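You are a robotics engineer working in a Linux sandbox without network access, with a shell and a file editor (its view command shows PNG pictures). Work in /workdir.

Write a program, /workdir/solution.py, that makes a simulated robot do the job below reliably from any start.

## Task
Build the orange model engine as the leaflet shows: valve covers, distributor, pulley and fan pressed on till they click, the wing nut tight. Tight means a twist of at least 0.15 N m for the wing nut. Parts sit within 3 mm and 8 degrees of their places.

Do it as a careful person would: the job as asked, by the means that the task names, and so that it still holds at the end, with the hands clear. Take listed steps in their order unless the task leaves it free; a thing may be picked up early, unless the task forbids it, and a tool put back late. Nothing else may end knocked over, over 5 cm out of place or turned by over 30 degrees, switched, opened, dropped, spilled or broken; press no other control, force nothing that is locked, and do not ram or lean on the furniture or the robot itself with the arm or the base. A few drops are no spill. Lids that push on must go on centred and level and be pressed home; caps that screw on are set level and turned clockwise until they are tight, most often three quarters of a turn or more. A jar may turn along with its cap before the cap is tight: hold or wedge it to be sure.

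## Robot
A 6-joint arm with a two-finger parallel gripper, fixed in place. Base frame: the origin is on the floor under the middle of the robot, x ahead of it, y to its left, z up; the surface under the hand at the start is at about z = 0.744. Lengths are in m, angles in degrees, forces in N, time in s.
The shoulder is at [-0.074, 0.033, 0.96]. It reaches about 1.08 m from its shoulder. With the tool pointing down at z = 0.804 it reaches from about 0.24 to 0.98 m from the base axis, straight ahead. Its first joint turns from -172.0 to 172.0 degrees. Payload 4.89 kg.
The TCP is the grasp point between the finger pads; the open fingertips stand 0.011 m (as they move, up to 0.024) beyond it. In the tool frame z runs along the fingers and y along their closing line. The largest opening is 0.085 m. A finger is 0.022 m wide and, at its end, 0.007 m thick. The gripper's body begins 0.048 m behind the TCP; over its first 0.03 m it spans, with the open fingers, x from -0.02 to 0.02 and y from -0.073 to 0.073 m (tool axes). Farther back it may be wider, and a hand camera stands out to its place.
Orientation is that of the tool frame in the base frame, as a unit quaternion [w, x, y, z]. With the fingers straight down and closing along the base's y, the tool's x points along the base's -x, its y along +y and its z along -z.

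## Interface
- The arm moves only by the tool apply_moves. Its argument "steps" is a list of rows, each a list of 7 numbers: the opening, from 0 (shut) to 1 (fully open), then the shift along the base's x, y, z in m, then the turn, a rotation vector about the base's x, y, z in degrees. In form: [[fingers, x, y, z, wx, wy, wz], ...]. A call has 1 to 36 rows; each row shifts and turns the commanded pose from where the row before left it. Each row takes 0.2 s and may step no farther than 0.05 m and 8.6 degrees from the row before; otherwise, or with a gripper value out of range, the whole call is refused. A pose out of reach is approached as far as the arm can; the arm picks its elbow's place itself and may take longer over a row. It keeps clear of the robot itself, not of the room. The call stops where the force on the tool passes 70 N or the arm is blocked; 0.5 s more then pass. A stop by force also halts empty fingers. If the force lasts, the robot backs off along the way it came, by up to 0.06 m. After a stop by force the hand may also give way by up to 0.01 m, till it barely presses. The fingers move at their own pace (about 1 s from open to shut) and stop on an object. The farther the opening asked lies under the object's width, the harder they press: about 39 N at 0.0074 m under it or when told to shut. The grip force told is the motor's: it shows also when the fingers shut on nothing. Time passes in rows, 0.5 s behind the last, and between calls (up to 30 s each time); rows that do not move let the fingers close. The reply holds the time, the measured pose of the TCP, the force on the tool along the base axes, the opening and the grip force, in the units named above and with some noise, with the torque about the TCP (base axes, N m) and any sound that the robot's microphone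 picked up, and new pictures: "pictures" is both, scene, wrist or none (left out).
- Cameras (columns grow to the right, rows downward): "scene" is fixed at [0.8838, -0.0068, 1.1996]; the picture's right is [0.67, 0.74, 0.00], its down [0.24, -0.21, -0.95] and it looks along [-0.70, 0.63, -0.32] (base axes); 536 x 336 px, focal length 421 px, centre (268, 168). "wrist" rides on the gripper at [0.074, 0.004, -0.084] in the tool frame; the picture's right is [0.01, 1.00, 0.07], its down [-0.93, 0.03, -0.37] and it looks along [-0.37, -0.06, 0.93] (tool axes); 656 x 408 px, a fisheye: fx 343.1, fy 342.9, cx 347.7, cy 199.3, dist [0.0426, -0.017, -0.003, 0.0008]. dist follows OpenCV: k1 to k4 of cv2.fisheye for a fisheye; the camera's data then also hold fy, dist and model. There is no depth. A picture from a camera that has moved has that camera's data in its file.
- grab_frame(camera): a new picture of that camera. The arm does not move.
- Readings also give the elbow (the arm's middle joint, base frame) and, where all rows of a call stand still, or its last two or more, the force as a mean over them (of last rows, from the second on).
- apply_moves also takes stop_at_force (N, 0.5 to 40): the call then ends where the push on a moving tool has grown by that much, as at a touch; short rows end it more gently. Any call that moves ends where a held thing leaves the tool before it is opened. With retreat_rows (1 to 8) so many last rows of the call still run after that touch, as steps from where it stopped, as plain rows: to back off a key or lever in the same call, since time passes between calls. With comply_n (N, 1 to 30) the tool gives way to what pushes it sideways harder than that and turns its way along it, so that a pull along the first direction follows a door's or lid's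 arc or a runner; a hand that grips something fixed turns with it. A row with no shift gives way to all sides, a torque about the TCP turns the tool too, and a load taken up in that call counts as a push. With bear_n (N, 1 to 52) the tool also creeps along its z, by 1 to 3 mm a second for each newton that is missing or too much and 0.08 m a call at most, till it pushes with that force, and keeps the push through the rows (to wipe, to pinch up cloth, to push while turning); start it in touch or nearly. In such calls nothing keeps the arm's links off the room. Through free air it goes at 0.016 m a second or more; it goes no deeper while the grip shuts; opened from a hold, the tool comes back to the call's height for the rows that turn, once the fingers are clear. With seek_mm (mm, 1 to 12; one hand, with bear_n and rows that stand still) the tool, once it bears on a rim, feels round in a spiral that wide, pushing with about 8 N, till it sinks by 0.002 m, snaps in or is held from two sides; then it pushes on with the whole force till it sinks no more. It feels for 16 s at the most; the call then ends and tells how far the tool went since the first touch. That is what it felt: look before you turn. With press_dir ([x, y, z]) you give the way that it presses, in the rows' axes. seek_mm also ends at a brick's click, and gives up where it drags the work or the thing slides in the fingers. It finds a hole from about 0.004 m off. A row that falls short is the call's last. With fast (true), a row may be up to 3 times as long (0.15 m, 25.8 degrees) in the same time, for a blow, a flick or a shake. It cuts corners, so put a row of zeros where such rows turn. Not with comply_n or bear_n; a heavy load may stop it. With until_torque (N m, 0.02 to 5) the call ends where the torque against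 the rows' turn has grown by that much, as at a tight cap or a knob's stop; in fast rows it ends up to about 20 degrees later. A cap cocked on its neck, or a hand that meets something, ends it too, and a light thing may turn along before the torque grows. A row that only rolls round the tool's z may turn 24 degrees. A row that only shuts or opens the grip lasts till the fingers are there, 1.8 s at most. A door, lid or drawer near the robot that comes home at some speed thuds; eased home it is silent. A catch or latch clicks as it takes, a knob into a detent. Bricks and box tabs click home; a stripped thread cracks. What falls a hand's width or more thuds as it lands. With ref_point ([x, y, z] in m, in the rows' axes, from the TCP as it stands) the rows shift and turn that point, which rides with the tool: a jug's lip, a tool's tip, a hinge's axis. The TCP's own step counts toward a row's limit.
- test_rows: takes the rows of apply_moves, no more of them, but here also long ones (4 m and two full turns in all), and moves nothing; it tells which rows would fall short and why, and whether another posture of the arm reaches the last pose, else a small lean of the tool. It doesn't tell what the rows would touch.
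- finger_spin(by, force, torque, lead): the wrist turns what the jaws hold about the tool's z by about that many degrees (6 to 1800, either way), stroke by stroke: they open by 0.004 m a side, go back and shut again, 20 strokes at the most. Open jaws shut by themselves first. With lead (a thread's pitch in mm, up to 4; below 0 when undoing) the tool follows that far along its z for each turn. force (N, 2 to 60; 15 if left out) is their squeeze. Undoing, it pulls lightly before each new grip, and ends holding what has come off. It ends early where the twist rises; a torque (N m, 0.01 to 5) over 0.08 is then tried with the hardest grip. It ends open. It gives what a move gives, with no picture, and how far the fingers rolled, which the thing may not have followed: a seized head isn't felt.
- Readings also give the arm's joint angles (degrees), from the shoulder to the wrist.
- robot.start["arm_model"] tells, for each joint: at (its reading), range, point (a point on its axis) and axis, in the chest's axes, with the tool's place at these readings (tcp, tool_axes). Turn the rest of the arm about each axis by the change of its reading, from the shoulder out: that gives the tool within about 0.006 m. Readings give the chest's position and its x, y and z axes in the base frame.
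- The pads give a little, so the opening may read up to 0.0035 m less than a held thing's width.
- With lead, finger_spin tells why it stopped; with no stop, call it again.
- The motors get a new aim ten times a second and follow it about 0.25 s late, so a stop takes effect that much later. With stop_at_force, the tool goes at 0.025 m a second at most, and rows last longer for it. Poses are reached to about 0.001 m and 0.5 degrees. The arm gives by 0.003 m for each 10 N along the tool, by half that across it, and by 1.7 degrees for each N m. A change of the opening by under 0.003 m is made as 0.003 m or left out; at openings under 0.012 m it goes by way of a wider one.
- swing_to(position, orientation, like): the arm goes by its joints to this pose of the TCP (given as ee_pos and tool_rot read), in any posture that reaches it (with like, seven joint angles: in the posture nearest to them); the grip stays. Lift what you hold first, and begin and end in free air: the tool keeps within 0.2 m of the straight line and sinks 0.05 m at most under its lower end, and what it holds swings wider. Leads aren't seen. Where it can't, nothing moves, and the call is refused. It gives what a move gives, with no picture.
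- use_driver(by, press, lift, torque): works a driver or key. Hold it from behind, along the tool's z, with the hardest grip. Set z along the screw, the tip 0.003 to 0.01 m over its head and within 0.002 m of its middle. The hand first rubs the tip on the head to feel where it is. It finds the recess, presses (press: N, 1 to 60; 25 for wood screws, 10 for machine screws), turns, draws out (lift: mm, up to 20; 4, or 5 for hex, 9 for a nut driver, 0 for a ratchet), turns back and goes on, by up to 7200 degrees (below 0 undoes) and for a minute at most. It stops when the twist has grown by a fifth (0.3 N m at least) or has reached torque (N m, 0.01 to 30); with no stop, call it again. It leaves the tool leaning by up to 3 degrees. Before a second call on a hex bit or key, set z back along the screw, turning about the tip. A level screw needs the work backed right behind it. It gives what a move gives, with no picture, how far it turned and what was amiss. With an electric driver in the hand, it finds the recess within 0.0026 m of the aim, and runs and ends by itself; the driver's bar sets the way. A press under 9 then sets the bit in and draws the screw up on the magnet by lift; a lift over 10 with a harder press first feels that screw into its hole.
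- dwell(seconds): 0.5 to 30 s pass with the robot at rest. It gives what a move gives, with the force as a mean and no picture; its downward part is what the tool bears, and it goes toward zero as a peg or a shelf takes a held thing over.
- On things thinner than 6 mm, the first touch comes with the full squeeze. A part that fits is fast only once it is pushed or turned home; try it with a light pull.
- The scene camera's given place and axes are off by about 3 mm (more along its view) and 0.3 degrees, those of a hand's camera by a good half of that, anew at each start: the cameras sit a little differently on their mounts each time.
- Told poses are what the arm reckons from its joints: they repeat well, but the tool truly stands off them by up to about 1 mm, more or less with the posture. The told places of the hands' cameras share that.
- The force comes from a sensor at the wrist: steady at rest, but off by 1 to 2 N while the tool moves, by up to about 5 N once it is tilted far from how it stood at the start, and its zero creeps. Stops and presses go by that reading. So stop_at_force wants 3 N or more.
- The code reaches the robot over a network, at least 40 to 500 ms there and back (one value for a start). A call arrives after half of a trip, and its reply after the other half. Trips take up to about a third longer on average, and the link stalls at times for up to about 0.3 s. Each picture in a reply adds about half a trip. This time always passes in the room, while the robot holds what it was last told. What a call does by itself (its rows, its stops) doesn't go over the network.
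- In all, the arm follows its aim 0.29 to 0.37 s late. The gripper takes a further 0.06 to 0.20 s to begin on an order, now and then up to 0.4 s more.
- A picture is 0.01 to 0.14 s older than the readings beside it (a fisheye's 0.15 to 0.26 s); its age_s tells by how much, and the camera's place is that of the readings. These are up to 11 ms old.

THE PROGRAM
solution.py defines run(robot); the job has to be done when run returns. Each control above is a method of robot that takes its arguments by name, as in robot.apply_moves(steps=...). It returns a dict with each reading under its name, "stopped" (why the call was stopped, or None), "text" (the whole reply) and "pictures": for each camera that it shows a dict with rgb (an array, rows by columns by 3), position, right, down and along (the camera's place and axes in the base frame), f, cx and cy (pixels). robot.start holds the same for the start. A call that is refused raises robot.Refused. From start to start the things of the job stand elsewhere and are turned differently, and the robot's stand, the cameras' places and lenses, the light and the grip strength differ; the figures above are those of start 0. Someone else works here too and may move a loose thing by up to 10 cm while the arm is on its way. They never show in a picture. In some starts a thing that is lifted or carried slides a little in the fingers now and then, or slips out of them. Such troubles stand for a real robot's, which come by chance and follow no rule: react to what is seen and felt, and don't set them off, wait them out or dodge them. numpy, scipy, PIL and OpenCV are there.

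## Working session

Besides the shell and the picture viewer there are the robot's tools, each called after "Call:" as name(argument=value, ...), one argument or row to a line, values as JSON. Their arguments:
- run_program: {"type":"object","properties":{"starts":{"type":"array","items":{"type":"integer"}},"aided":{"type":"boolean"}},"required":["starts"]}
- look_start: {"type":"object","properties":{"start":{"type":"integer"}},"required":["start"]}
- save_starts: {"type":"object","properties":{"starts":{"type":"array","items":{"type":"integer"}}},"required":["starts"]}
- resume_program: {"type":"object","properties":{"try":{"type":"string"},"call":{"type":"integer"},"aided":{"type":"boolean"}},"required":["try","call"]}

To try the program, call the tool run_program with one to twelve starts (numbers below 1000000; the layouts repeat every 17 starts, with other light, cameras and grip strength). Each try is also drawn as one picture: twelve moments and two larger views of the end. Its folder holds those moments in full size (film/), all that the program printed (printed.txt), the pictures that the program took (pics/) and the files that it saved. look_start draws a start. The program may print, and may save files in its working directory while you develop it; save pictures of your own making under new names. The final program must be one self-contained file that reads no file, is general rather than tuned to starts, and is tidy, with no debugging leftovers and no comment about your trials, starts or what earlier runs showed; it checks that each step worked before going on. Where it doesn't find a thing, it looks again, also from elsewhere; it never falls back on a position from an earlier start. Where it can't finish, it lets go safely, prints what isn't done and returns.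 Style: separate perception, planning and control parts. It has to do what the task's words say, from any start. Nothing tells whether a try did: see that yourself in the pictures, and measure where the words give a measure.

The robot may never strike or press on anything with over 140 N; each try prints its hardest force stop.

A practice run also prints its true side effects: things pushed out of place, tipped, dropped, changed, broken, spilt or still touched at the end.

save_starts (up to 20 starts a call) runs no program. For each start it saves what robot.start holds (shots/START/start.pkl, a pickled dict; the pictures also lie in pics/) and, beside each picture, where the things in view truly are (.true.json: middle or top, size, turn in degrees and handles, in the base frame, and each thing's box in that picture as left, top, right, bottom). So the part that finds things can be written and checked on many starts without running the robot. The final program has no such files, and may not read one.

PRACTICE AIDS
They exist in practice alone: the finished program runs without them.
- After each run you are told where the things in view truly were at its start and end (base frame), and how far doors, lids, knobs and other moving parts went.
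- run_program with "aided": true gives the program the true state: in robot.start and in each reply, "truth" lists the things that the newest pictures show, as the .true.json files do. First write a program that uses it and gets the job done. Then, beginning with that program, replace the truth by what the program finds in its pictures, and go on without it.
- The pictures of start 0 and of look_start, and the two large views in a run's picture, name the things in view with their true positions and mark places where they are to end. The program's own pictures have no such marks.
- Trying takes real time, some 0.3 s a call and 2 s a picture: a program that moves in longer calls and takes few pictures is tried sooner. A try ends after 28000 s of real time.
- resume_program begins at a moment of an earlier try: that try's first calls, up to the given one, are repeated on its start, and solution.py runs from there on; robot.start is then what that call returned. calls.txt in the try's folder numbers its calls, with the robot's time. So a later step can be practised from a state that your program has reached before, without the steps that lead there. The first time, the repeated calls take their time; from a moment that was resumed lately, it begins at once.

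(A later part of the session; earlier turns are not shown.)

Call:
run_program(
  starts=[20,25,31,29,18,24],
  aided=true,
)

```text
start 20: the program ran to its end; ended at 630 s after 208 calls; force stops 0; side effects: none; picture: runs/017_start20/film.png
truly, at the start (base frame, m): intake manifold middle [0.397, 0.47, 0.747], turned 145.0 degrees; carburetor middle [0.509, 0.437, 0.747], turned 60.0 degrees; round air cleaner middle [0.527, 0.585, 0.745], turned -15.0 degrees; distributor middle [0.302, 0.425, 0.746], turned 38.0 degrees; finned valve cover middle [0.018, 0.54, 0.744], turned 72.0 degrees; finned valve cover middle [0.418, 0.583, 0.744], turned -81.0 degrees; crank pulley middle [0.423, 0.387, 0.744], turned -93.0 degrees; cooling fan middle [0.189, 0.447, 0.749], turned 1.0 degrees; wing nut middle [0.161, 0.605, 0.744], turned -47.0 degrees; model engine leaflet middle [0.332, 0.801, 0.868], turned -11.0 degrees; boxed car middle [-0.125, 0.671, 0.755], turned 122.0 degrees
truly, at the end (base frame, m): intake manifold middle [0.449, 0.546, 0.747], turned -169.0 degrees; carburetor middle [0.397, 0.56, 0.751], turned -84.0 degrees; round air cleaner middle [0.347, 0.457, 0.764], turned -180.0 degrees; distributor middle [0.404, 0.45, 0.753], turned -164.0 degrees; finned valve cover middle [0.13, 0.52, 0.744], turned -155.0 degrees; finned valve cover middle [0.079, 0.484, 0.744], turned -72.0 degrees; crank pulley middle [0.139, 0.591, 0.751], turned 111.0 degrees; cooling fan middle [0.364, 0.611, 0.749], turned 139.0 degrees; wing nut middle [0.161, 0.605, 0.744], turned -47.0 degrees; model engine leaflet middle [0.332, 0.801, 0.868], turned -11.0 degrees
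truly, parts that move: flat teal box right side turns from 90 (shut) to 0 (open) degrees: 0 at the start, 0 to 0 on the way, 0 at the end; flat teal box right front ear turns from 90 (shut) to 0 (open) degrees: -0 at the start, -0 to -0 on the way, -0 at the end; flat teal box right back ear turns from 90 (shut) to 0 (open) degrees: 0 at the start, 0 to 0 on the way, 0 at the end; flat teal box right lid wing turns from 90 (shut) to 0 (open) degrees: 0 at the start, 0 to 0 on the way, 0 at the end; flat teal box front wall turns from 90 (shut) to 0 (open) degrees: -0 at the start, -0 to -0 on the way, -0 at the end; flat teal box wall top turns from 90 (shut) to 0 (open) degrees: -0 at the start, -0 to -0 on the way, -0 at the end; flat teal box inner wall turns from 90 (shut) to 0 (open) degrees: 0 at the start, 0 to 0 on the way, 0 at the end
manifold drop 0 10 45; tributor gentle 180 17 5; ve cover drop 180 7 66; ve cover drop 180 7 53; k pulley drop 87 15 32; ling fan drop 180 13 79; rburetor drop 90 15 52;  cleaner gentle 90 28 0; wing nut no plan
calls 208 real 754s cpu 119s

start 25: the program ran to its end; ended at 526 s after 146 calls; force stops 0; side effects: none; picture: runs/017_start25/film.png
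truly, at the start (base frame, m): intake manifold middle [0.037, 0.533, 0.748], turned -89.0 degrees; carburetor middle [0.37, 0.689, 0.748], turned -158.0 degrees; round air cleaner middle [0.309, 0.591, 0.746], turned 122.0 degrees; distributor middle [0.349, 0.55, 0.747], turned 22.0 degrees; finned valve cover middle [-0.009, 0.631, 0.745], turned 99.0 degrees; finned valve cover middle [0.306, 0.691, 0.745], turned 15.0 degrees; crank pulley middle [0.135, 0.481, 0.744], turned 86.0 degrees; cooling fan middle [-0.107, 0.516, 0.749], turned -71.0 degrees; wing nut middle [0.274, 0.547, 0.745], turned 19.0 degrees; model engine leaflet middle [0.136, 0.87, 0.869], turned 10.0 degrees
truly, at the end (base frame, m): intake manifold middle [0.001, 0.538, 0.748], turned 96.0 degrees; carburetor middle [0.086, 0.563, 0.748], turned -46.0 degrees; round air cleaner middle [0.309, 0.591, 0.746], turned 122.0 degrees; distributor middle [0.377, 0.628, 0.747], turned -8.0 degrees; finned valve cover middle [0.398, 0.545, 0.75], turned 61.0 degrees; finned valve cover middle [0.306, 0.691, 0.745], turned 15.0 degrees; crank pulley middle [0.135, 0.481, 0.744], turned 86.0 degrees; cooling fan middle [0.251, 0.573, 0.753], turned 20.0 degrees; wing nut middle [0.259, 0.559, 0.743], turned 72.0 degrees; model engine leaflet middle [0.136, 0.87, 0.869], turned 10.0 degrees
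truly, parts that move: flat teal box right side turns from 90 (shut) to 0 (open) degrees: 0 at the start, 0 to 0 on the way, 0 at the end; flat teal box right front ear turns from 90 (shut) to 0 (open) degrees: -0 at the start, -0 to -0 on the way, -0 at the end; flat teal box right back ear turns from 90 (shut) to 0 (open) degrees: 0 at the start, 0 to 0 on the way, 0 at the end; flat teal box right lid wing turns from 90 (shut) to 0 (open) degrees: 0 at the start, 0 to 0 on the way, 0 at the end; flat teal box front wall turns from 90 (shut) to 0 (open) degrees: -0 at the start, -0 to -0 on the way, -0 at the end; flat teal box wall top turns from 90 (shut) to 0 (open) degrees: -0 at the start, -0 to -0 on the way, -0 at the end; flat teal box inner wall turns from 90 (shut) to 0 (open) degrees: 0 at the start, 0 to 0 on the way, 0 at the end
manifold drop 0 11 35; tributor drop 86 10 49; ve cover gentle 93 64 6; finned valve cover no plan
crank pulley no plan
ling fan drop 153 16 17; rburetor drop 0 11 38; round air cleaner no plan
calls 146 real 675s cpu 144s

start 31: the program ran to its end; ended at 574 s after 173 calls; force stops 0; side effects: v8 cleaner on the floor; picture: runs/017_start31/film.png
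truly, at the start (base frame, m): intake manifold middle [0.092, 0.475, 0.754], turned 59.0 degrees; carburetor middle [-0.047, 0.575, 0.755], turned -11.0 degrees; round air cleaner middle [0.426, 0.655, 0.752], turned -83.0 degrees; distributor middle [0.369, 0.49, 0.753], turned -66.0 degrees; finned valve cover middle [0.086, 0.674, 0.752], turned 157.0 degrees; finned valve cover middle [0.354, 0.601, 0.752], turned -177.0 degrees; crank pulley middle [0.07, 0.565, 0.751], turned -54.0 degrees; cooling fan middle [0.447, 0.559, 0.756], turned 57.0 degrees; wing nut middle [0.299, 0.494, 0.751], turned 38.0 degrees; boxed car middle [-0.221, 0.618, 0.76], turned 142.0 degrees
truly, at the end (base frame, m): intake manifold middle [0.044, 0.498, 0.76], turned 30.0 degrees; carburetor middle [0.113, 0.63, 0.755], turned 34.0 degrees; distributor middle [0.225, 0.562, 0.76], turned 148.0 degrees; finned valve cover middle [0.321, 0.557, 0.756], turned -137.0 degrees; finned valve cover middle [0.354, 0.601, 0.752], turned -177.0 degrees; crank pulley middle [0.376, 0.521, 0.758], turned 179.0 degrees; cooling fan middle [0.146, 0.479, 0.756], turned 92.0 degrees; wing nut middle [0.299, 0.494, 0.751], turned 38.0 degrees; model engine leaflet middle [0.182, 0.84, 0.876], turned 4.0 degrees
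truly, parts that move: flat teal box right side turns from 90 (shut) to 0 (open) degrees: 0 at the start, 0 to 0 on the way, 0 at the end; flat teal box right front ear turns from 90 (shut) to 0 (open) degrees: -0 at the start, -0 to -0 on the way, -0 at the end; flat teal box right back ear turns from 90 (shut) to 0 (open) degrees: 0 at the start, 0 to 0 on the way, 0 at the end; flat teal box right lid wing turns from 90 (shut) to 0 (open) degrees: 0 at the start, 0 to 0 on the way, 0 at the end; flat teal box front wall turns from 90 (shut) to 0 (open) degrees: -0 at the start, -0 to -0 on the way, -0 at the end; flat teal box wall top turns from 90 (shut) to 0 (open) degrees: -0 at the start, -0 to -0 on the way, -0 at the end; flat teal box inner wall turns from 90 (shut) to 0 (open) degrees: 0 at the start, 0 to 0 on the way, 0 at the end
manifold gentle 90 16 1; tributor gentle 180 16 1; ve cover drop 93 11 72; finned valve cover it has been moved
k pulley gentle 87 14 7; ling fan gentle 180 11 33; rburetor drop 0 10 61; round air cleaner there is no free way
wing nut there is no free way
Traceback (most recent call last):
  File "solution.py", line 1804, in run
    else: _run(Logged(robot))
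          ~~~~^^^^^^^^^^^^^^^
  File "solution.py", line 1843, in _run
    for v in bench.look_around(): note('around',view=v)
             ~~~~~~~~~~~~~~~~~^^
  File "solution.py", line 1470, in look_around
    views.append(self.look_at(apply(engine, target), np.linalg.norm(line), heading(engine[:3, 0]) + yaw, line, False))
                 ~~~~~~~~~~~~^^^^^^^^^^^^^^^^^^^^^^^^^^^^^^^^^^^^^^^^^^^^^^^^^^^^^^^^^^^^^^^^^^^^^^^^^^^^^^^^^^^^^^^^
  File "solution.py", line 1444, in look_at
    self.travel(tool)
    ~~~~~~~~~~~^^^^^^
  File "solution.py", line 1436, in travel
    raise Setback('there is no free way')
<run_path>.Setback: there is no free way

calls 173 real 657s cpu 83s

start 29: the program ran to its end; ended at 573 s after 185 calls; force stops 0; side effects: v8 fan on the floor; picture: runs/017_start29/film.png
truly, at the start (base frame, m): intake manifold middle [0.517, 0.516, 0.762], turned 110.0 degrees; carburetor middle [0.401, 0.453, 0.763], turned -10.0 degrees; round air cleaner middle [0.443, 0.626, 0.76], turned -175.0 degrees; distributor middle [0.463, 0.435, 0.761], turned 121.0 degrees; finned valve cover middle [0.14, 0.507, 0.759], turned 71.0 degrees; finned valve cover middle [0.172, 0.625, 0.759], turned 141.0 degrees; crank pulley middle [0.09, 0.653, 0.758], turned 12.0 degrees; cooling fan middle [0.247, 0.448, 0.765], turned -102.0 degrees; wing nut middle [0.482, 0.563, 0.759], turned -69.0 degrees; boxed car middle [-0.1, 0.608, 0.793], turned 7.0 degrees; flat teal box right front ear middle [-0.181, 0.588, 0.751], turned to -0.0 degrees (shut 90.0, open 0.0); flat teal box right side middle [-0.167, 0.679, 0.751], turned to 0.0 degrees (shut 90.0, open 0.0); flat teal box inner wall middle [-0.285, 0.556, 0.751], turned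 to 0.0 degrees (shut 90.0, open 0.0); flat teal box wall top middle [-0.282, 0.58, 0.751], turned to -0.0 degrees (shut 90.0, open 0.0); flat teal box front wall middle [-0.278, 0.605, 0.751], turned to -0.0 degrees (shut 90.0, open 0.0); flat teal box middle [-0.264, 0.695, 0.751], turned -9.0 degrees
truly, at the end (base frame, m): intake manifold middle [0.48, 0.465, 0.769], turned 90.0 degrees; carburetor middle [0.25, 0.494, 0.767], turned 119.0 degrees; round air cleaner middle [0.408, 0.523, 0.76], turned -109.0 degrees; distributor middle [0.463, 0.435, 0.761], turned 121.0 degrees; finned valve cover middle [0.453, 0.529, 0.803], turned -176.0 degrees; finned valve cover middle [0.165, 0.581, 0.759], turned -157.0 degrees; crank pulley middle [0.252, 0.449, 0.758], turned 64.0 degrees; wing nut middle [0.165, 0.514, 0.757], turned -60.0 degrees; model engine leaflet middle [0.338, 0.821, 0.882], turned -10.0 degrees
truly, parts that move: flat teal box right front ear turns from 90 (shut) to 0 (open) degrees: -0 at the start, -0 to -0 on the way, -0 at the end; flat teal box right side turns from 90 (shut) to 0 (open) degrees: 0 at the start, 0 to 0 on the way, 0 at the end; flat teal box inner wall turns from 90 (shut) to 0 (open) degrees: 0 at the start, 0 to 0 on the way, 0 at the end; flat teal box wall top turns from 90 (shut) to 0 (open) degrees: -0 at the start, -0 to -0 on the way, -0 at the end; flat teal box front wall turns from 90 (shut) to 0 (open) degrees: -0 at the start, -0 to -0 on the way, -0 at the end; flat teal box right back ear turns from 90 (shut) to 0 (open) degrees: 0 at the start, 0 to 0 on the way, 0 at the end; flat teal box right lid wing turns from 90 (shut) to 0 (open) degrees: 0 at the start, 0 to 0 on the way, 0 at the end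; flat teal box back wall turns from 90 (shut) to 0 (open) degrees: -0 at the start, -0 to -0 on the way, -0 at the end
manifold gentle 90 18 1; distributor no plan
ve cover drop 0 9 34; ve cover gentle 92 49 1; k pulley drop 180 8 78; rburetor drop 90 16 30;  cleaner drop 0 10 50; wing nut gentle 90 7 2; calls 185 real 677s cpu 93s

start 18: the program ran to its end; ended at 461 s after 127 calls; force stops 0; side effects: none; picture: runs/017_start18/film.png
truly, at the start (base frame, m): intake manifold middle [0.398, 0.623, 0.757], turned -45.0 degrees; carburetor middle [0.725, 0.278, 0.758], turned 29.0 degrees; round air cleaner middle [0.424, 0.366, 0.755], turned -141.0 degrees; distributor middle [0.67, 0.16, 0.756], turned -57.0 degrees; finned valve cover middle [0.648, 0.318, 0.755], turned -175.0 degrees; finned valve cover middle [0.714, 0.411, 0.755], turned -152.0 degrees; crank pulley middle [0.432, 0.437, 0.754], turned 44.0 degrees; cooling fan middle [0.828, 0.358, 0.76], turned 126.0 degrees; wing nut middle [0.482, 0.61, 0.754], turned -97.0 degrees; flat teal box right front ear middle [0.127, 0.639, 0.747], turned to -0.0 degrees (shut 90.0, open 0.0); flat teal box inner wall middle [0.02, 0.656, 0.747], turned to 0.0 degrees (shut 90.0, open 0.0); boxed car middle [0.236, 0.656, 0.759], turned 0.0 degrees; flat teal box wall top middle [0.034, 0.676, 0.747], turned to -0.0 degrees (shut 90.0, open 0.0); flat teal box front wall middle [0.048, 0.697, 0.747], turned to -0.0 degrees (shut 90.0, open 0.0)
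truly, at the end (base frame, m): 
truly, parts that move: flat teal box right front ear turns from 90 (shut) to 0 (open) degrees: -0 at the start, -0 to -0 on the way, -0 at the end; flat teal box inner wall turns from 90 (shut) to 0 (open) degrees: 0 at the start, 0 to 0 on the way, 0 at the end; flat teal box wall top turns from 90 (shut) to 0 (open) degrees: -0 at the start, -0 to -0 on the way, -0 at the end; flat teal box front wall turns from 90 (shut) to 0 (open) degrees: -0 at the start, -0 to -0 on the way, -0 at the end; flat teal box right side turns from 90 (shut) to 0 (open) degrees: 0 at the start, 0 to 0 on the way, 0 at the end; flat teal box right back ear turns from 90 (shut) to 0 (open) degrees: 0 at the start, 0 to 0 on the way, 0 at the end; flat teal box right lid wing turns from 90 (shut) to 0 (open) degrees: 0 at the start, 0 to 0 on the way, 0 at the end; flat teal box back wall turns from 90 (shut) to 0 (open) degrees: -0 at the start, -0 to -0 on the way, -0 at the end
manifold drop 0 11 70; tributor drop 84 10 24; ve cover drop 180 9 50; ve cover gentle 93 48 3; crank pulley no plan
cooling fan no plan
carburetor no plan
round air cleaner there is no free way
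wing nut there is no free way
Traceback (most recent call last):
  File "solution.py", line 1804, in run
    else: _run(Logged(robot))
          ~~~~^^^^^^^^^^^^^^^
  File "solution.py", line 1843, in _run
    for v in bench.look_around(): note('around',view=v)
             ~~~~~~~~~~~~~~~~~^^
  File "solution.py", line 1470, in look_around
    views.append(self.look_at(apply(engine, target), np.linalg.norm(line), heading(engine[:3, 0]) + yaw, line, False))
                 ~~~~~~~~~~~~^^^^^^^^^^^^^^^^^^^^^^^^^^^^^^^^^^^^^^^^^^^^^^^^^^^^^^^^^^^^^^^^^^^^^^^^^^^^^^^^^^^^^^^^
  File "solution.py", line 1444, in look_at
    self.travel(tool)
    ~~~~~~~~~~~^^^^^^
  File "solution.py", line 1436, in travel
    raise Setback('there is no free way')
<run_path>.Setback: there is no free way

calls 127 real 579s cpu 103s

start 24: the program ran to its end; ended at 496 s after 149 calls; force stops 0; side effects: none; picture: runs/017_start24/film.png
truly, at the start (base frame, m): intake manifold middle [0.42, 0.619, 0.745], turned 170.0 degrees; carburetor middle [0.286, 0.531, 0.746], turned 98.0 degrees; round air cleaner middle [0.641, 0.37, 0.743], turned 156.0 degrees; distributor middle [0.669, 0.237, 0.744], turned 136.0 degrees; finned valve cover middle [0.387, 0.432, 0.743], turned -145.0 degrees; finned valve cover middle [0.682, 0.459, 0.743], turned -22.0 degrees; crank pulley middle [0.559, 0.589, 0.742], turned 103.0 degrees; cooling fan middle [0.579, 0.268, 0.748], turned 11.0 degrees; wing nut middle [0.743, 0.409, 0.742], turned 83.0 degrees; boxed car middle [0.179, 0.65, 0.747], turned 0.0 degrees
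truly, at the end (base frame, m): intake manifold middle [0.372, 0.528, 0.745], turned -97.0 degrees; carburetor middle [0.286, 0.531, 0.746], turned 98.0 degrees; round air cleaner middle [0.64, 0.337, 0.743], turned -27.0 degrees; distributor middle [0.593, 0.302, 0.752], turned 40.0 degrees; finned valve cover middle [0.495, 0.335, 0.748], turned -62.0 degrees; finned valve cover middle [0.473, 0.401, 0.743], turned 53.0 degrees; crank pulley middle [0.559, 0.589, 0.742], turned 103.0 degrees; cooling fan middle [0.576, 0.263, 0.748], turned 9.0 degrees; wing nut middle [0.743, 0.409, 0.742], turned 83.0 degrees; model engine leaflet middle [0.647, 0.693, 0.865], turned -32.0 degrees
truly, parts that move: flat teal box right side turns from 90 (shut) to 0 (open) degrees: 0 at the start, 0 to 0 on the way, 0 at the end; flat teal box right front ear turns from 90 (shut) to 0 (open) degrees: -0 at the start, -0 to -0 on the way, -0 at the end; flat teal box right back ear turns from 90 (shut) to 0 (open) degrees: 0 at the start, 0 to 0 on the way, 0 at the end; flat teal box right lid wing turns from 90 (shut) to 0 (open) degrees: 0 at the start, 0 to 0 on the way, 0 at the end; flat teal box front wall turns from 90 (shut) to 0 (open) degrees: -0 at the start, -0 to -0 on the way, -0 at the end; flat teal box wall top turns from 90 (shut) to 0 (open) degrees: -0 at the start, -0 to -0 on the way, -0 at the end
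manifold drop 163 10 40; tributor gentle 180 17 0; ve cover drop 180 8 104; ve cover drop 93 13 73; crank pulley no plan
cooling fan no plan
carburetor no plan
 cleaner drop 180 8 57; wing nut no plan
calls 149 real 656s cpu 164s
```

```bash
cd /workdir && ls . src dev tmp && wc -l src/*.py && cat src/10_geometry.py src/20_shape.py
```

```text
.:
dev
pics
runs
shots
solution.py
src
start0
tmp

dev:
base.py
build.py
calls.py
e1.py
e2.py
ed.py
lib.py
metro.py
mont.py
n.sh
pics.py
show.py
slide.py
slips.py
wrap.py

src:
10_geometry.py
20_shape.py
22_models.py
24_kinds.py
30_view.py
32_fit.py
33_plan.py
34_engine.py
36_parts.py
50_kin.py
52_space.py
54_grips.py
60_arm.py
62_bench.py
70_job.py

tmp:
a.png
b.png
c.png
calib.pkl
e.py
eng12.pkl
r1.py
r2.py
src_v1
t1.py
t10.py
t11.py
t12.py
t13.py
t14.py
t15.py
t16.py
t2.py
t20.py
t21.py
t22.py
t3.py
t4.py
t5.py
t6.py
t7.py
t8.py
t9.py
x1.py
   66 src/10_geometry.py
  190 src/20_shape.py
   72 src/22_models.py
  146 src/24_kinds.py
  138 src/30_view.py
   92 src/32_fit.py
   92 src/33_plan.py
   70 src/34_engine.py
   66 src/36_parts.py
   58 src/50_kin.py
   94 src/52_space.py
  213 src/54_grips.py
   91 src/60_arm.py
  132 src/62_bench.py
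  214 src/70_job.py
 1734 total
import functools
import itertools
from typing import NamedTuple

import cv2
import numpy as np
from scipy import ndimage
from scipy.spatial import ConvexHull, cKDTree
from scipy.spatial.transform import Rotation

MM = 0.001
X, Y, Z = np.eye(3)


# ======================================================================================
# Geometry: poses are 4 x 4 matrices, lengths in m, angles in degrees
# ======================================================================================

def unit(v):
    v = np.asarray(v, float)
    return v / (np.linalg.norm(v, axis=-1, keepdims=True) + 1e-12)


def pose(rotation=np.eye(3), position=(0, 0, 0)):
    T = np.eye(4)
    T[:3, :3], T[:3, 3] = rotation, position
    return T


def shift(v):
    return pose(position=v)


def turn(rotvec):
    return pose(Rotation.from_rotvec(rotvec, degrees=True).as_matrix())


def inverse(T):
    return pose(T[:3, :3].T, -T[:3, :3].T @ T[:3, 3])


def apply(T, points):
    return np.asarray(points, float) @ T[:3, :3].T + T[:3, 3]


def about(point, rotvec):
    """A turn about an axis through a point."""
    return shift(point) @ turn(rotvec) @ shift(-np.asarray(point, float))


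def rotvec_between(A, B):
    return Rotation.from_matrix(B[:3, :3] @ A[:3, :3].T).as_rotvec(degrees=True)


def angle_between(a, b):
    return float(np.degrees(np.arccos(np.clip(unit(a) @ unit(b), -1, 1))))


def heading(v):
    return float(np.degrees(np.arctan2(v[1], v[0])))


def blend(A, B, share):
    """The pose that lies this share of the way from A to B."""
    rotation = turn(share * rotvec_between(A, B)) @ A
    return pose(rotation[:3, :3], A[:3, 3] + share * (B[:3, 3] - A[:3, 3]))


# ======================================================================================
# Models: the kit and the hand, in mm at scale 1
# ======================================================================================

def both(a):
    return -a, a


def on_top(y, height):
    return shift((0, y, height))


def underneath(y):
    return shift(y * Y) @ turn(180 * Y)


class Shape:
    """A rigid thing, given in mm, as convex solids and the edges that a camera sees on them."""

    def __init__(self, spacing=1.2):
        self.spacing = spacing
        self.solids = []                 # (planes, corners)
        self.barrels = []                # (frame, radius, heights)
        self.spots = []                  # (frame, marked)
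        self.edges = np.zeros((0, 4, 3))  # point, tangent and the normals of the two faces

    def _add_edges(self, frame, points, *directions):
        rows = [apply(frame, points) * MM]
        rows += [np.broadcast_to(d, points.shape) @ frame[:3, :3].T for d in directions]
        self.edges = np.concatenate([self.edges, np.stack(rows, 1)])

    def _line(self, frame, a, b, normal, other_normal):
        count = int(np.linalg.norm(b - a) / self.spacing - 0.513)
        if count > 1:
            share = np.arange(1, count + 1)[:, None] / (count + 1)
            self._add_edges(frame, a + share * (b - a), unit(b - a), normal, other_normal)

    def _ring(self, frame, radius, z, normal, other_normal):
        count = max(10, int(2 * np.pi * radius / self.spacing))
        a = np.arange(count)[:, None] * 2 * np.pi / count
        out = np.cos(a) * X + np.sin(a) * Y
        self._add_edges(frame, radius * out + z * Z, np.cross(Z, out),
                        normal[0] * out + normal[1] * Z, other_normal[0] * out + other_normal[1] * Z)

    def hull(self, corners, frame=np.eye(4), edges=True):
        corners = apply(frame, corners)
        planes = []
        for plane in ConvexHull(corners).equations:
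            if all(plane[:3] @ known[:3] < 1 - 1e-8 for known in planes):
                planes.append(plane)
        planes = np.array(planes)
        self.solids.append((planes * [1, 1, 1, MM], corners * MM))
        if edges:
            lies_on = np.abs(corners @ planes[:, :3].T + planes[:, 3]) < 1e-6
            for i, j in itertools.combinations(range(len(corners)), 2):
                faces = planes[lies_on[i] & lies_on[j], :3]
                if len(faces) == 2:
                    self._line(np.eye(4), corners[i], corners[j], *faces)
        return self

    def box(self, xs, ys, zs, frame=np.eye(4), bevel=0.0, edges=True):
        corners = np.array(list(itertools.product(xs, ys, zs)), float)
        if bevel:
            inward = bevel * np.sign(corners.mean(0) - corners)
            corners = np.concatenate([corners + inward * (1 - axis) for axis in (X, Y, Z)])
        return self.hull(corners, frame, edges)

    def prism(self, outline_xz, ys, frame=np.eye(4), edges=True):
        return self.hull([(x, y, z) for x, z in outline_xz for y in ys], frame, edges)

    def lathe(self, profile, frame=np.eye(4), edges=True):
        """A convex round solid; the profile lists (radius, z) from the bottom up."""
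        angles = np.arange(20) * np.pi / 10
        self.hull([(r * np.cos(a), r * np.sin(a), z) for r, z in profile for a in angles], frame, False)
        if edges:
            pieces = list(zip(profile, profile[1:]))
            normals = [(0, -1)] + [unit((z1 - z0, r0 - r1)) for (r0, z0), (r1, z1) in pieces] + [(0, 1)]
            for k, (r, z) in enumerate(profile):
                self._ring(frame, r, z, normals[k], normals[k + 1])
            for (r0, z0), (r1, z1) in pieces:
                if r0 == r1:
                    heights = np.linspace(z0, z1, int((z1 - z0) / self.spacing + 1.513))[1:-1]
                    self.barrels.append((frame, r0, heights))
        return self

    def hole(self, radius, frame):
        """The rim of a round mark or hole in a face."""
        self._ring(frame, radius, 0, (0, 1), (0, 1))
        return self

    def bore(self, radius, y, height):
        return self.hole(radius, on_top(y, height)).hole(radius, underneath(y))

    def spot(self, frame, marked):
        """A place that tells one face from another, by being marked or plain."""
        self.spots.append((frame, marked))
        return self

    def patch(self, xs, ys, frame):
        """The rim of a flat rectangle of another colour."""
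        corners = np.array([(xs[i], ys[j], 0) for i, j in ((0, 0), (1, 0), (1, 1), (0, 1))], float)
        for a, b in zip(corners, np.roll(corners, -1, 0)):
            self._line(frame, a, b, Z, Z)
        return self

    def corners(self):
        return np.concatenate([corners for _, corners in self.solids])

    def bounds(self):
        return self.corners().min(0), self.corners().max(0)

    def cloud(self):
        """Points strewn over the solids' edges and faces."""
        step, strewn = 2.5 * self.spacing * MM, []
        for _, corners in self.solids:
            for triangle in corners[ConvexHull(corners).simplices]:
                strewn += [np.linspace(a, b, int(np.linalg.norm(b - a) / step) + 2)
                           for a, b in itertools.combinations(triangle, 2)]
        points = np.concatenate([self.corners(), *strewn])
        return points[np.unique(np.round(points / min(step / 2, 3 * MM)), axis=0, return_index=True)[1]]

    def distance(self, points):
        """A lower bound on how far each point lies outside the shape."""
        return np.min([(points @ planes[:, :3].T + planes[:, 3]).max(1) for planes, _ in self.solids], 0)

    def hides(self, points, eye, margin=-0.1 * MM):
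        """Which lines from the points to the eye pass through the shape grown by the margin."""
        hidden = np.zeros(len(points), bool)
        for planes, _ in self.solids:
            near = points @ planes[:, :3].T + planes[:, 3] - margin
            far = planes[:, :3] @ eye + planes[:, 3] - margin
            crossing = near / (near - far + 1e-15)
            enter = np.where(near > 0, np.where(far > 0, 2, crossing), 0).max(1)
            leave = np.where((near <= 0) & (far > 0), crossing, 1).min(1)
            hidden |= enter < leave
        return hidden

    def seen_edges(self, eye):
        """Points and tangents of the edges seen from the eye, and which of them are outlines."""
        points, tangents = self.edges[:, 0], self.edges[:, 1]
        facing = np.einsum('nk,nfk->nf', unit(eye - points), self.edges[:, 2:])
        front = facing.max(1) > 0.02
        found = [(points[front], tangents[front], facing.min(1)[front] <= 0.02)]
        for frame, radius, heights in self.barrels:
            local = apply(inverse(frame), eye / MM)
            distance = np.hypot(local[0], local[1])
            if distance > 1.5 * radius:
                for side in (-1, 1):
                    a = np.arctan2(local[1], local[0]) + side * np.arccos(radius / distance)
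                    line = radius * (np.cos(a) * X + np.sin(a) * Y) + heights[:, None] * Z
                    found.append((apply(frame, line) * MM, np.tile(frame[:3, 2], (len(line), 1)),
                                  np.ones(len(line), bool)))
        points, tangents, outline = (np.concatenate(column) for column in zip(*found))
        seen = ~self.hides(points, eye)
        return points[seen], tangents[seen], outline[seen]


class Body:
    """A shape at a pose and a scale."""

    def __init__(self, shape, T, scale=1.0):
        self.shape, self.T, self.scale = shape, T, scale

    def at(self, T):
        return Body(self.shape, T, self.scale)

    def world(self, points):
        return apply(self.T, np.asarray(points, float) * self.scale)

    def local(self, points):
        return apply(inverse(self.T), points) / self.scale

    def distance(self, points):
        return self.shape.distance(self.local(points)) * self.scale

    def within(self, points, reach):
        """The distances of an array of points, up to the reach."""
        points, (low, high) = self.local(points), self.shape.bounds
        near = ((points > low - reach) & (points < high + reach)).all(-1)
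        distances = np.full(near.shape, reach)
        if near.any():
            distances[near] = np.minimum(self.shape.distance(points[near]) * self.scale, reach)
        return distances

    def hides(self, points, eye, margin):
        return self.shape.hides(self.local(points), self.local(eye), margin)
```

```bash
cd /workdir && cat src/22_models.py src/24_kinds.py
```

```text
# The engine's frame lies on the mat under the block, with y toward its back and z up.
DECK = 104.0
STUD = shift((0, 8, 0))
STUD_TOP = 168.0
DISTRIBUTOR_SEAT = shift((0, -43, DECK))
BANKS = [turn(a * Z) @ shift((40.1, 0, 100)) @ turn(40 * Y) for a in (0, 180)]
CRANK = shift((0, -56, 56.2)) @ turn(90 * X)
PUMP = shift((0, -65, 88)) @ turn(90 * X)
LEAFLET_SLOPE = 62.0
WIDEST = 0.085


def engine_shape():
    shape = Shape(2.0).box(both(60), (-70, 64.8), (1, 7), bevel=1)
    for x, y in itertools.product(both(49.8), (-59.8, 55.1)):
        shape.hole(3.1, shift((x, y, 7.5)))
    shape.prism([(side * x, z) for x, z in ((23, 46), (28, 70), (21, DECK)) for side in (-1, 1)], both(54))
    for bank in BANKS:
        shape.box(both(17), both(52), (-30, -0.1), bank, bevel=1.5).patch(both(11), both(46), bank)
    shape.lathe([(7.3, -13), (7.3, 0)], PUMP).lathe([(7.1, -4), (7.1, 0)], CRANK)
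    for seat in (PUMP, CRANK, DISTRIBUTOR_SEAT):
        shape.lathe([(2.8, -1), (2.8, 8)], seat, edges=False)
    shape.lathe([(2.4, DECK - 1), (2.4, STUD_TOP)], STUD, edges=False)
    for side in (-1, 1):
        pipes = [(side * x, z) for x, z in ((40, 76), (50, 86), (72, 72), (72, 46), (58, 44))]
        shape.prism(pipes, (-42, 64), edges=False)
    return shape.box(both(22), both(50), (7, 46), edges=False)


def fingertip(opening):
    """How far the fingertips stand beyond the TCP: the fingers swing on links."""
    return np.sqrt((57.15 * MM) ** 2 - (opening / 2 - 5 * MM) ** 2) - 32.4 * MM


@functools.lru_cache(maxsize=None)
def finger_shapes(opening_mm):
    """The fingers' ends and their links, at this opening."""
    half, tip = opening_mm / 2, fingertip(opening_mm * MM) / MM
    crank = np.radians(39 - 0.54 * opening_mm)
    knuckles = [(30.6 + 31.7 * np.cos(crank), -83.5 + 31.7 * np.sin(crank)), (half + 25.5, tip - 51), (36, -86)]
    outer = [(y + 6.5 * np.cos(a), z + 6.5 * np.sin(a)) for y, z in knuckles for a in np.arange(8) * np.pi / 4]
    inner = [(half + 1, tip - 39), (half + 14, tip - 39), (half + 14, tip - 49), (19, -80), (7, -80), (7, -70)]
    ends, links = Shape(1.2), Shape(2.5)
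    for side in (np.eye(4), turn(180 * Z)):
        ends.box(both(11), (half, half + 7.5), (tip - 38, tip), side, edges=False)
        ends.box(both(9), (half + 6, half + 14), (tip - 40, tip - 3), side, edges=False)
        links.hull([(x, y, z) for x in both(14) for y, z in outer + inner[1:2]], side, edges=False)
        links.hull([(x, y, z) for x in both(19.5) for y, z in inner], side, edges=False)
    return ends, links


def fingers(tool, opening):
    return [Body(shape, tool) for shape in finger_shapes(round(opening / MM))]


def wrist_shape(mount):
    """The hand behind the fingers, with its camera on this mount."""
    camera = pose(mount[:3, :3], mount[:3, 3] / MM)
    x, _, z = apply(camera, -12 * Z)
    palm = [(side * y, z) for y, z in ((18, -52), (43, -80), (38, -100)) for side in (-1, 1)]
    shape = Shape(3.0).lathe([(38, -200), (38, -93)], edges=False)
    shape.hull([(x, y, z) for x in both(20) for y, z in palm], edges=False)
    shape.prism([(35, -129), (35, -112), (x, z + 7), (x, z - 7)], both(12), edges=False)
    shape.box((-53, -33), both(18), (-116, -76), edges=False)
    return shape.box(both(13), both(13), (-26, 1), camera, edges=False)


ENGINE = engine_shape()
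NEIGHBOURS = Shape(10.0).box((-500, 0), (-100, 130), (0, 100), edges=False)
LEAFLET = Shape(5.0).box((-1000, 0), (0, 305), (-10, 0), turn(LEAFLET_SLOPE * X), edges=False)


def manifold_shape():
    shape = Shape().box(both(17), both(36), (0, 16)).bore(2.8, 0, 16)
    for side in (-1, 1):
        shape.bore(2.4, 26 * side, 16).lathe([(2, 15), (2, 21)], shift(11 * side * Y))
        shape.spot(on_top(11 * side, 16.5), True).spot(underneath(11 * side), False)
    return shape


def distributor_shape():
    shape = Shape(0.9).lathe([(7.7, 0), (8.5, 0.8), (8.5, 11.2)]).lathe([(6, 11), (6, 21)]).hole(2.9, underneath(0))
    shape.lathe([(8.3, 20), (9.5, 21.2), (9.5, 32.8), (8.3, 34)])
    return shape.lathe([(7.5, 33.5), (7.5, 37.5)], edges=False)


def cover_shape():
    shape = Shape(1.5).box(both(13), both(48), (0, 7)).box(both(12.5), both(47.4), (7, 16), bevel=3.1)
    for y in (-18, -6, 6, 18):
        shape.spot(on_top(y, 16.5), True).spot(underneath(y), False)
    return shape.box(both(8.5), both(41), (15.5, 17), edges=False)


def pulley_shape():
    shape = Shape(0.9).lathe([(14, 0), (15, 1), (15, 13), (14, 14)])
    shape.hole(3.9, on_top(0, 14.7)).spot(on_top(0, 14.7), False)
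    return shape.hole(2.9, underneath(0)).spot(underneath(0), True)


def fan_shape():
    shape = Shape().lathe([(9, 0), (9, 25), (8, 26)]).spot(on_top(0, 26), False)
    for k in range(6):
        shape.box((6, 25.4), both(5.5), both(0.5), shift(13 * Z) @ turn(60 * k * Z) @ turn(20 * X))
    return shape.hole(2.9, underneath(0)).spot(underneath(0), True)


def carburetor_shape():
    shape = Shape(1.0).box(both(15), both(16), (0, 22)).bore(2.8, 0, 22)
    for side in (-1, 1):
        shape.bore(2.4, 11 * side, 22).box(both(12), (16 * side, 23 * side), (5, 19), bevel=2)
    return shape


def cleaner_shape():
    shape = Shape().lathe([(29, 14.5), (29, 17)]).lathe([(29, 0), (29, 2.5)]).bore(2.8, 0, 17)
    return shape.lathe([(27.5, 1), (27.5, 16)], edges=False)


def nut_shape():
    shape = Shape(0.7).lathe([(6.9, 0), (6.9, 6.9)]).bore(2.6, 0, 6.9)
    for side in (np.eye(4), turn(180 * Z)):
        shape.prism([(4, 1), (14.3, 7.8), (15.1, 14.8), (9, 14.7), (4, 6)], both(1.6), side)
    return shape


class Pinch(NamedTuple):
    """Two opposite faces of a part that the pads can hold; they close along the frame's y."""
    frame: np.ndarray
    width: float
    xs: tuple
    zs: tuple


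class Kind(NamedTuple):
    """A kind of part. Its frame lies in the middle of the face that goes on first."""
    name: str
    shape: Shape
    tints: list          # colours, each with the solids that have it
    period: int          # the turn about z that leaves it the same; 0 if it is round
    rests: list          # the turns in which it can lie, the usual one first
    pinches: list        # the ways to hold it for mounting
    spares: list         # further ways to hold it, to lay it down anew
    bare: float          # the fingers keep this far from its bottom while they mount it
    leans: tuple         # angles between the fingers and its axis, the best one first


class Step(NamedTuple):
    """A step of the leaflet."""
    kind: Kind
    seat: np.ndarray     # in the engine's frame, in mm; the part goes on against its z
    peg: float           # the length of the pegs or the stud that it slides onto
    fixing: str


def face_pinches(height, half_x, half_y):
    """The pinches across a part's bottom and top."""
    return [Pinch(shift(height / 2 * Z) @ turn(a * X), height, both(half_x), both(half_y)) for a in both(90)]


STEEL, BLACK, YELLOW = ([(tint, slice(None))] for tint in ('steel', 'black', 'yellow'))
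TWO_TONE = [('steel', slice(2)), ('blue', slice(2, None))]
UPRIGHT, UPSIDE_DOWN, ON_SIDE, ON_END = np.eye(4), turn(180 * Y), turn(90 * Y), turn(90 * X)
ALONG, ACROSS = np.eye(4), turn(90 * Z)
STRAIGHT = (0, 15, -15, 30, -30, 45, -45)
SLANTED = (45, 35, 25, 15, -45, -35, -25, -15)

MANIFOLD = Kind('intake manifold', manifold_shape(), STEEL, 180,
                [UPRIGHT, ON_SIDE, ON_END, turn(162 * Y), UPSIDE_DOWN],
                [Pinch(ACROSS, 34, both(36), (0, 16))],
                [Pinch(ALONG, 72, both(16), (0, 16))],
                7.5, STRAIGHT)
DISTRIBUTOR = Kind('distributor', distributor_shape(), TWO_TONE, 0,
                   [turn(87 * Y), UPRIGHT, UPSIDE_DOWN],
                   [Pinch(ACROSS, 19, (0, 0), (21, 33))],
                   [Pinch(ACROSS, 17, (0, 0), (1, 11)), *face_pinches(34, 6, 6)],
                   10, (60, 70, -45, -60, 80, -75, -35))
COVER = Kind('valve cover', cover_shape(), BLACK, 180,
             [UPRIGHT, ON_END, ON_SIDE, UPSIDE_DOWN],
             [Pinch(ACROSS, 26, both(48), (0, 14))],
             face_pinches(16, 10, 44),
             3.0, STRAIGHT)
PULLEY = Kind('pulley', pulley_shape(), YELLOW, 0,
              [UPRIGHT, ON_SIDE, UPSIDE_DOWN],
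              [Pinch(ACROSS, 30, (0, 0), (1, 13))],
              face_pinches(14, 10, 10),
              1.5, SLANTED)
FAN = Kind('fan', fan_shape(), YELLOW, 60,
           [UPRIGHT, turn(38 * X), ON_END, turn(142 * X), UPSIDE_DOWN],
           [Pinch(turn(a * Z), 18, (0, 0), (16, 26)) for a in range(0, 60, 15)],
           [Pinch(turn(a * Z), 18, (0, 0), (0, 10)) for a in range(0, 60, 15)],
           16.5, SLANTED)
CARBURETOR = Kind('carburetor', carburetor_shape(), YELLOW, 180,
                  [UPRIGHT, ON_SIDE, ON_END, UPSIDE_DOWN],
                  [Pinch(ACROSS, 30, both(16), (0, 22))],
                  [Pinch(ALONG, 46, both(10), (7, 17))],
                  6, STRAIGHT)
CLEANER = Kind('air cleaner', cleaner_shape(), STEEL, 0,
               [UPRIGHT, ON_SIDE],
               [Pinch(ACROSS, 58, (0, 0), (0, 17))],
               face_pinches(17, 20, 20),
               2.5, STRAIGHT)
NUT = Kind('wing nut', nut_shape(), YELLOW, 180,
           [UPRIGHT, ON_END, turn(125 * X), UPSIDE_DOWN],
           [Pinch(ALONG, 13.8, (0, 0), (0, 7))],
           [Pinch(ALONG, 3.2, both(14), (9, 15)), Pinch(ACROSS, 30, (0, 0), (8, 15))],
           1.5, (0,))

STEPS = [Step(MANIFOLD, STUD @ shift(DECK * Z), STUD_TOP - DECK, 'rest'),
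         Step(DISTRIBUTOR, DISTRIBUTOR_SEAT, 8, 'click'),
         Step(COVER, BANKS[0], 5, 'click'),
         Step(COVER, BANKS[1], 5, 'click'),
         Step(PULLEY, CRANK, 8, 'click'),
         Step(FAN, PUMP, 8, 'click'),
         Step(CARBURETOR, STUD @ shift(120 * Z), STUD_TOP - 120, 'rest'),
         Step(CLEANER, STUD @ shift(142 * Z), STUD_TOP - 142, 'rest'),
         Step(NUT, STUD @ shift(159 * Z), STUD_TOP - 159, 'screw')]
```

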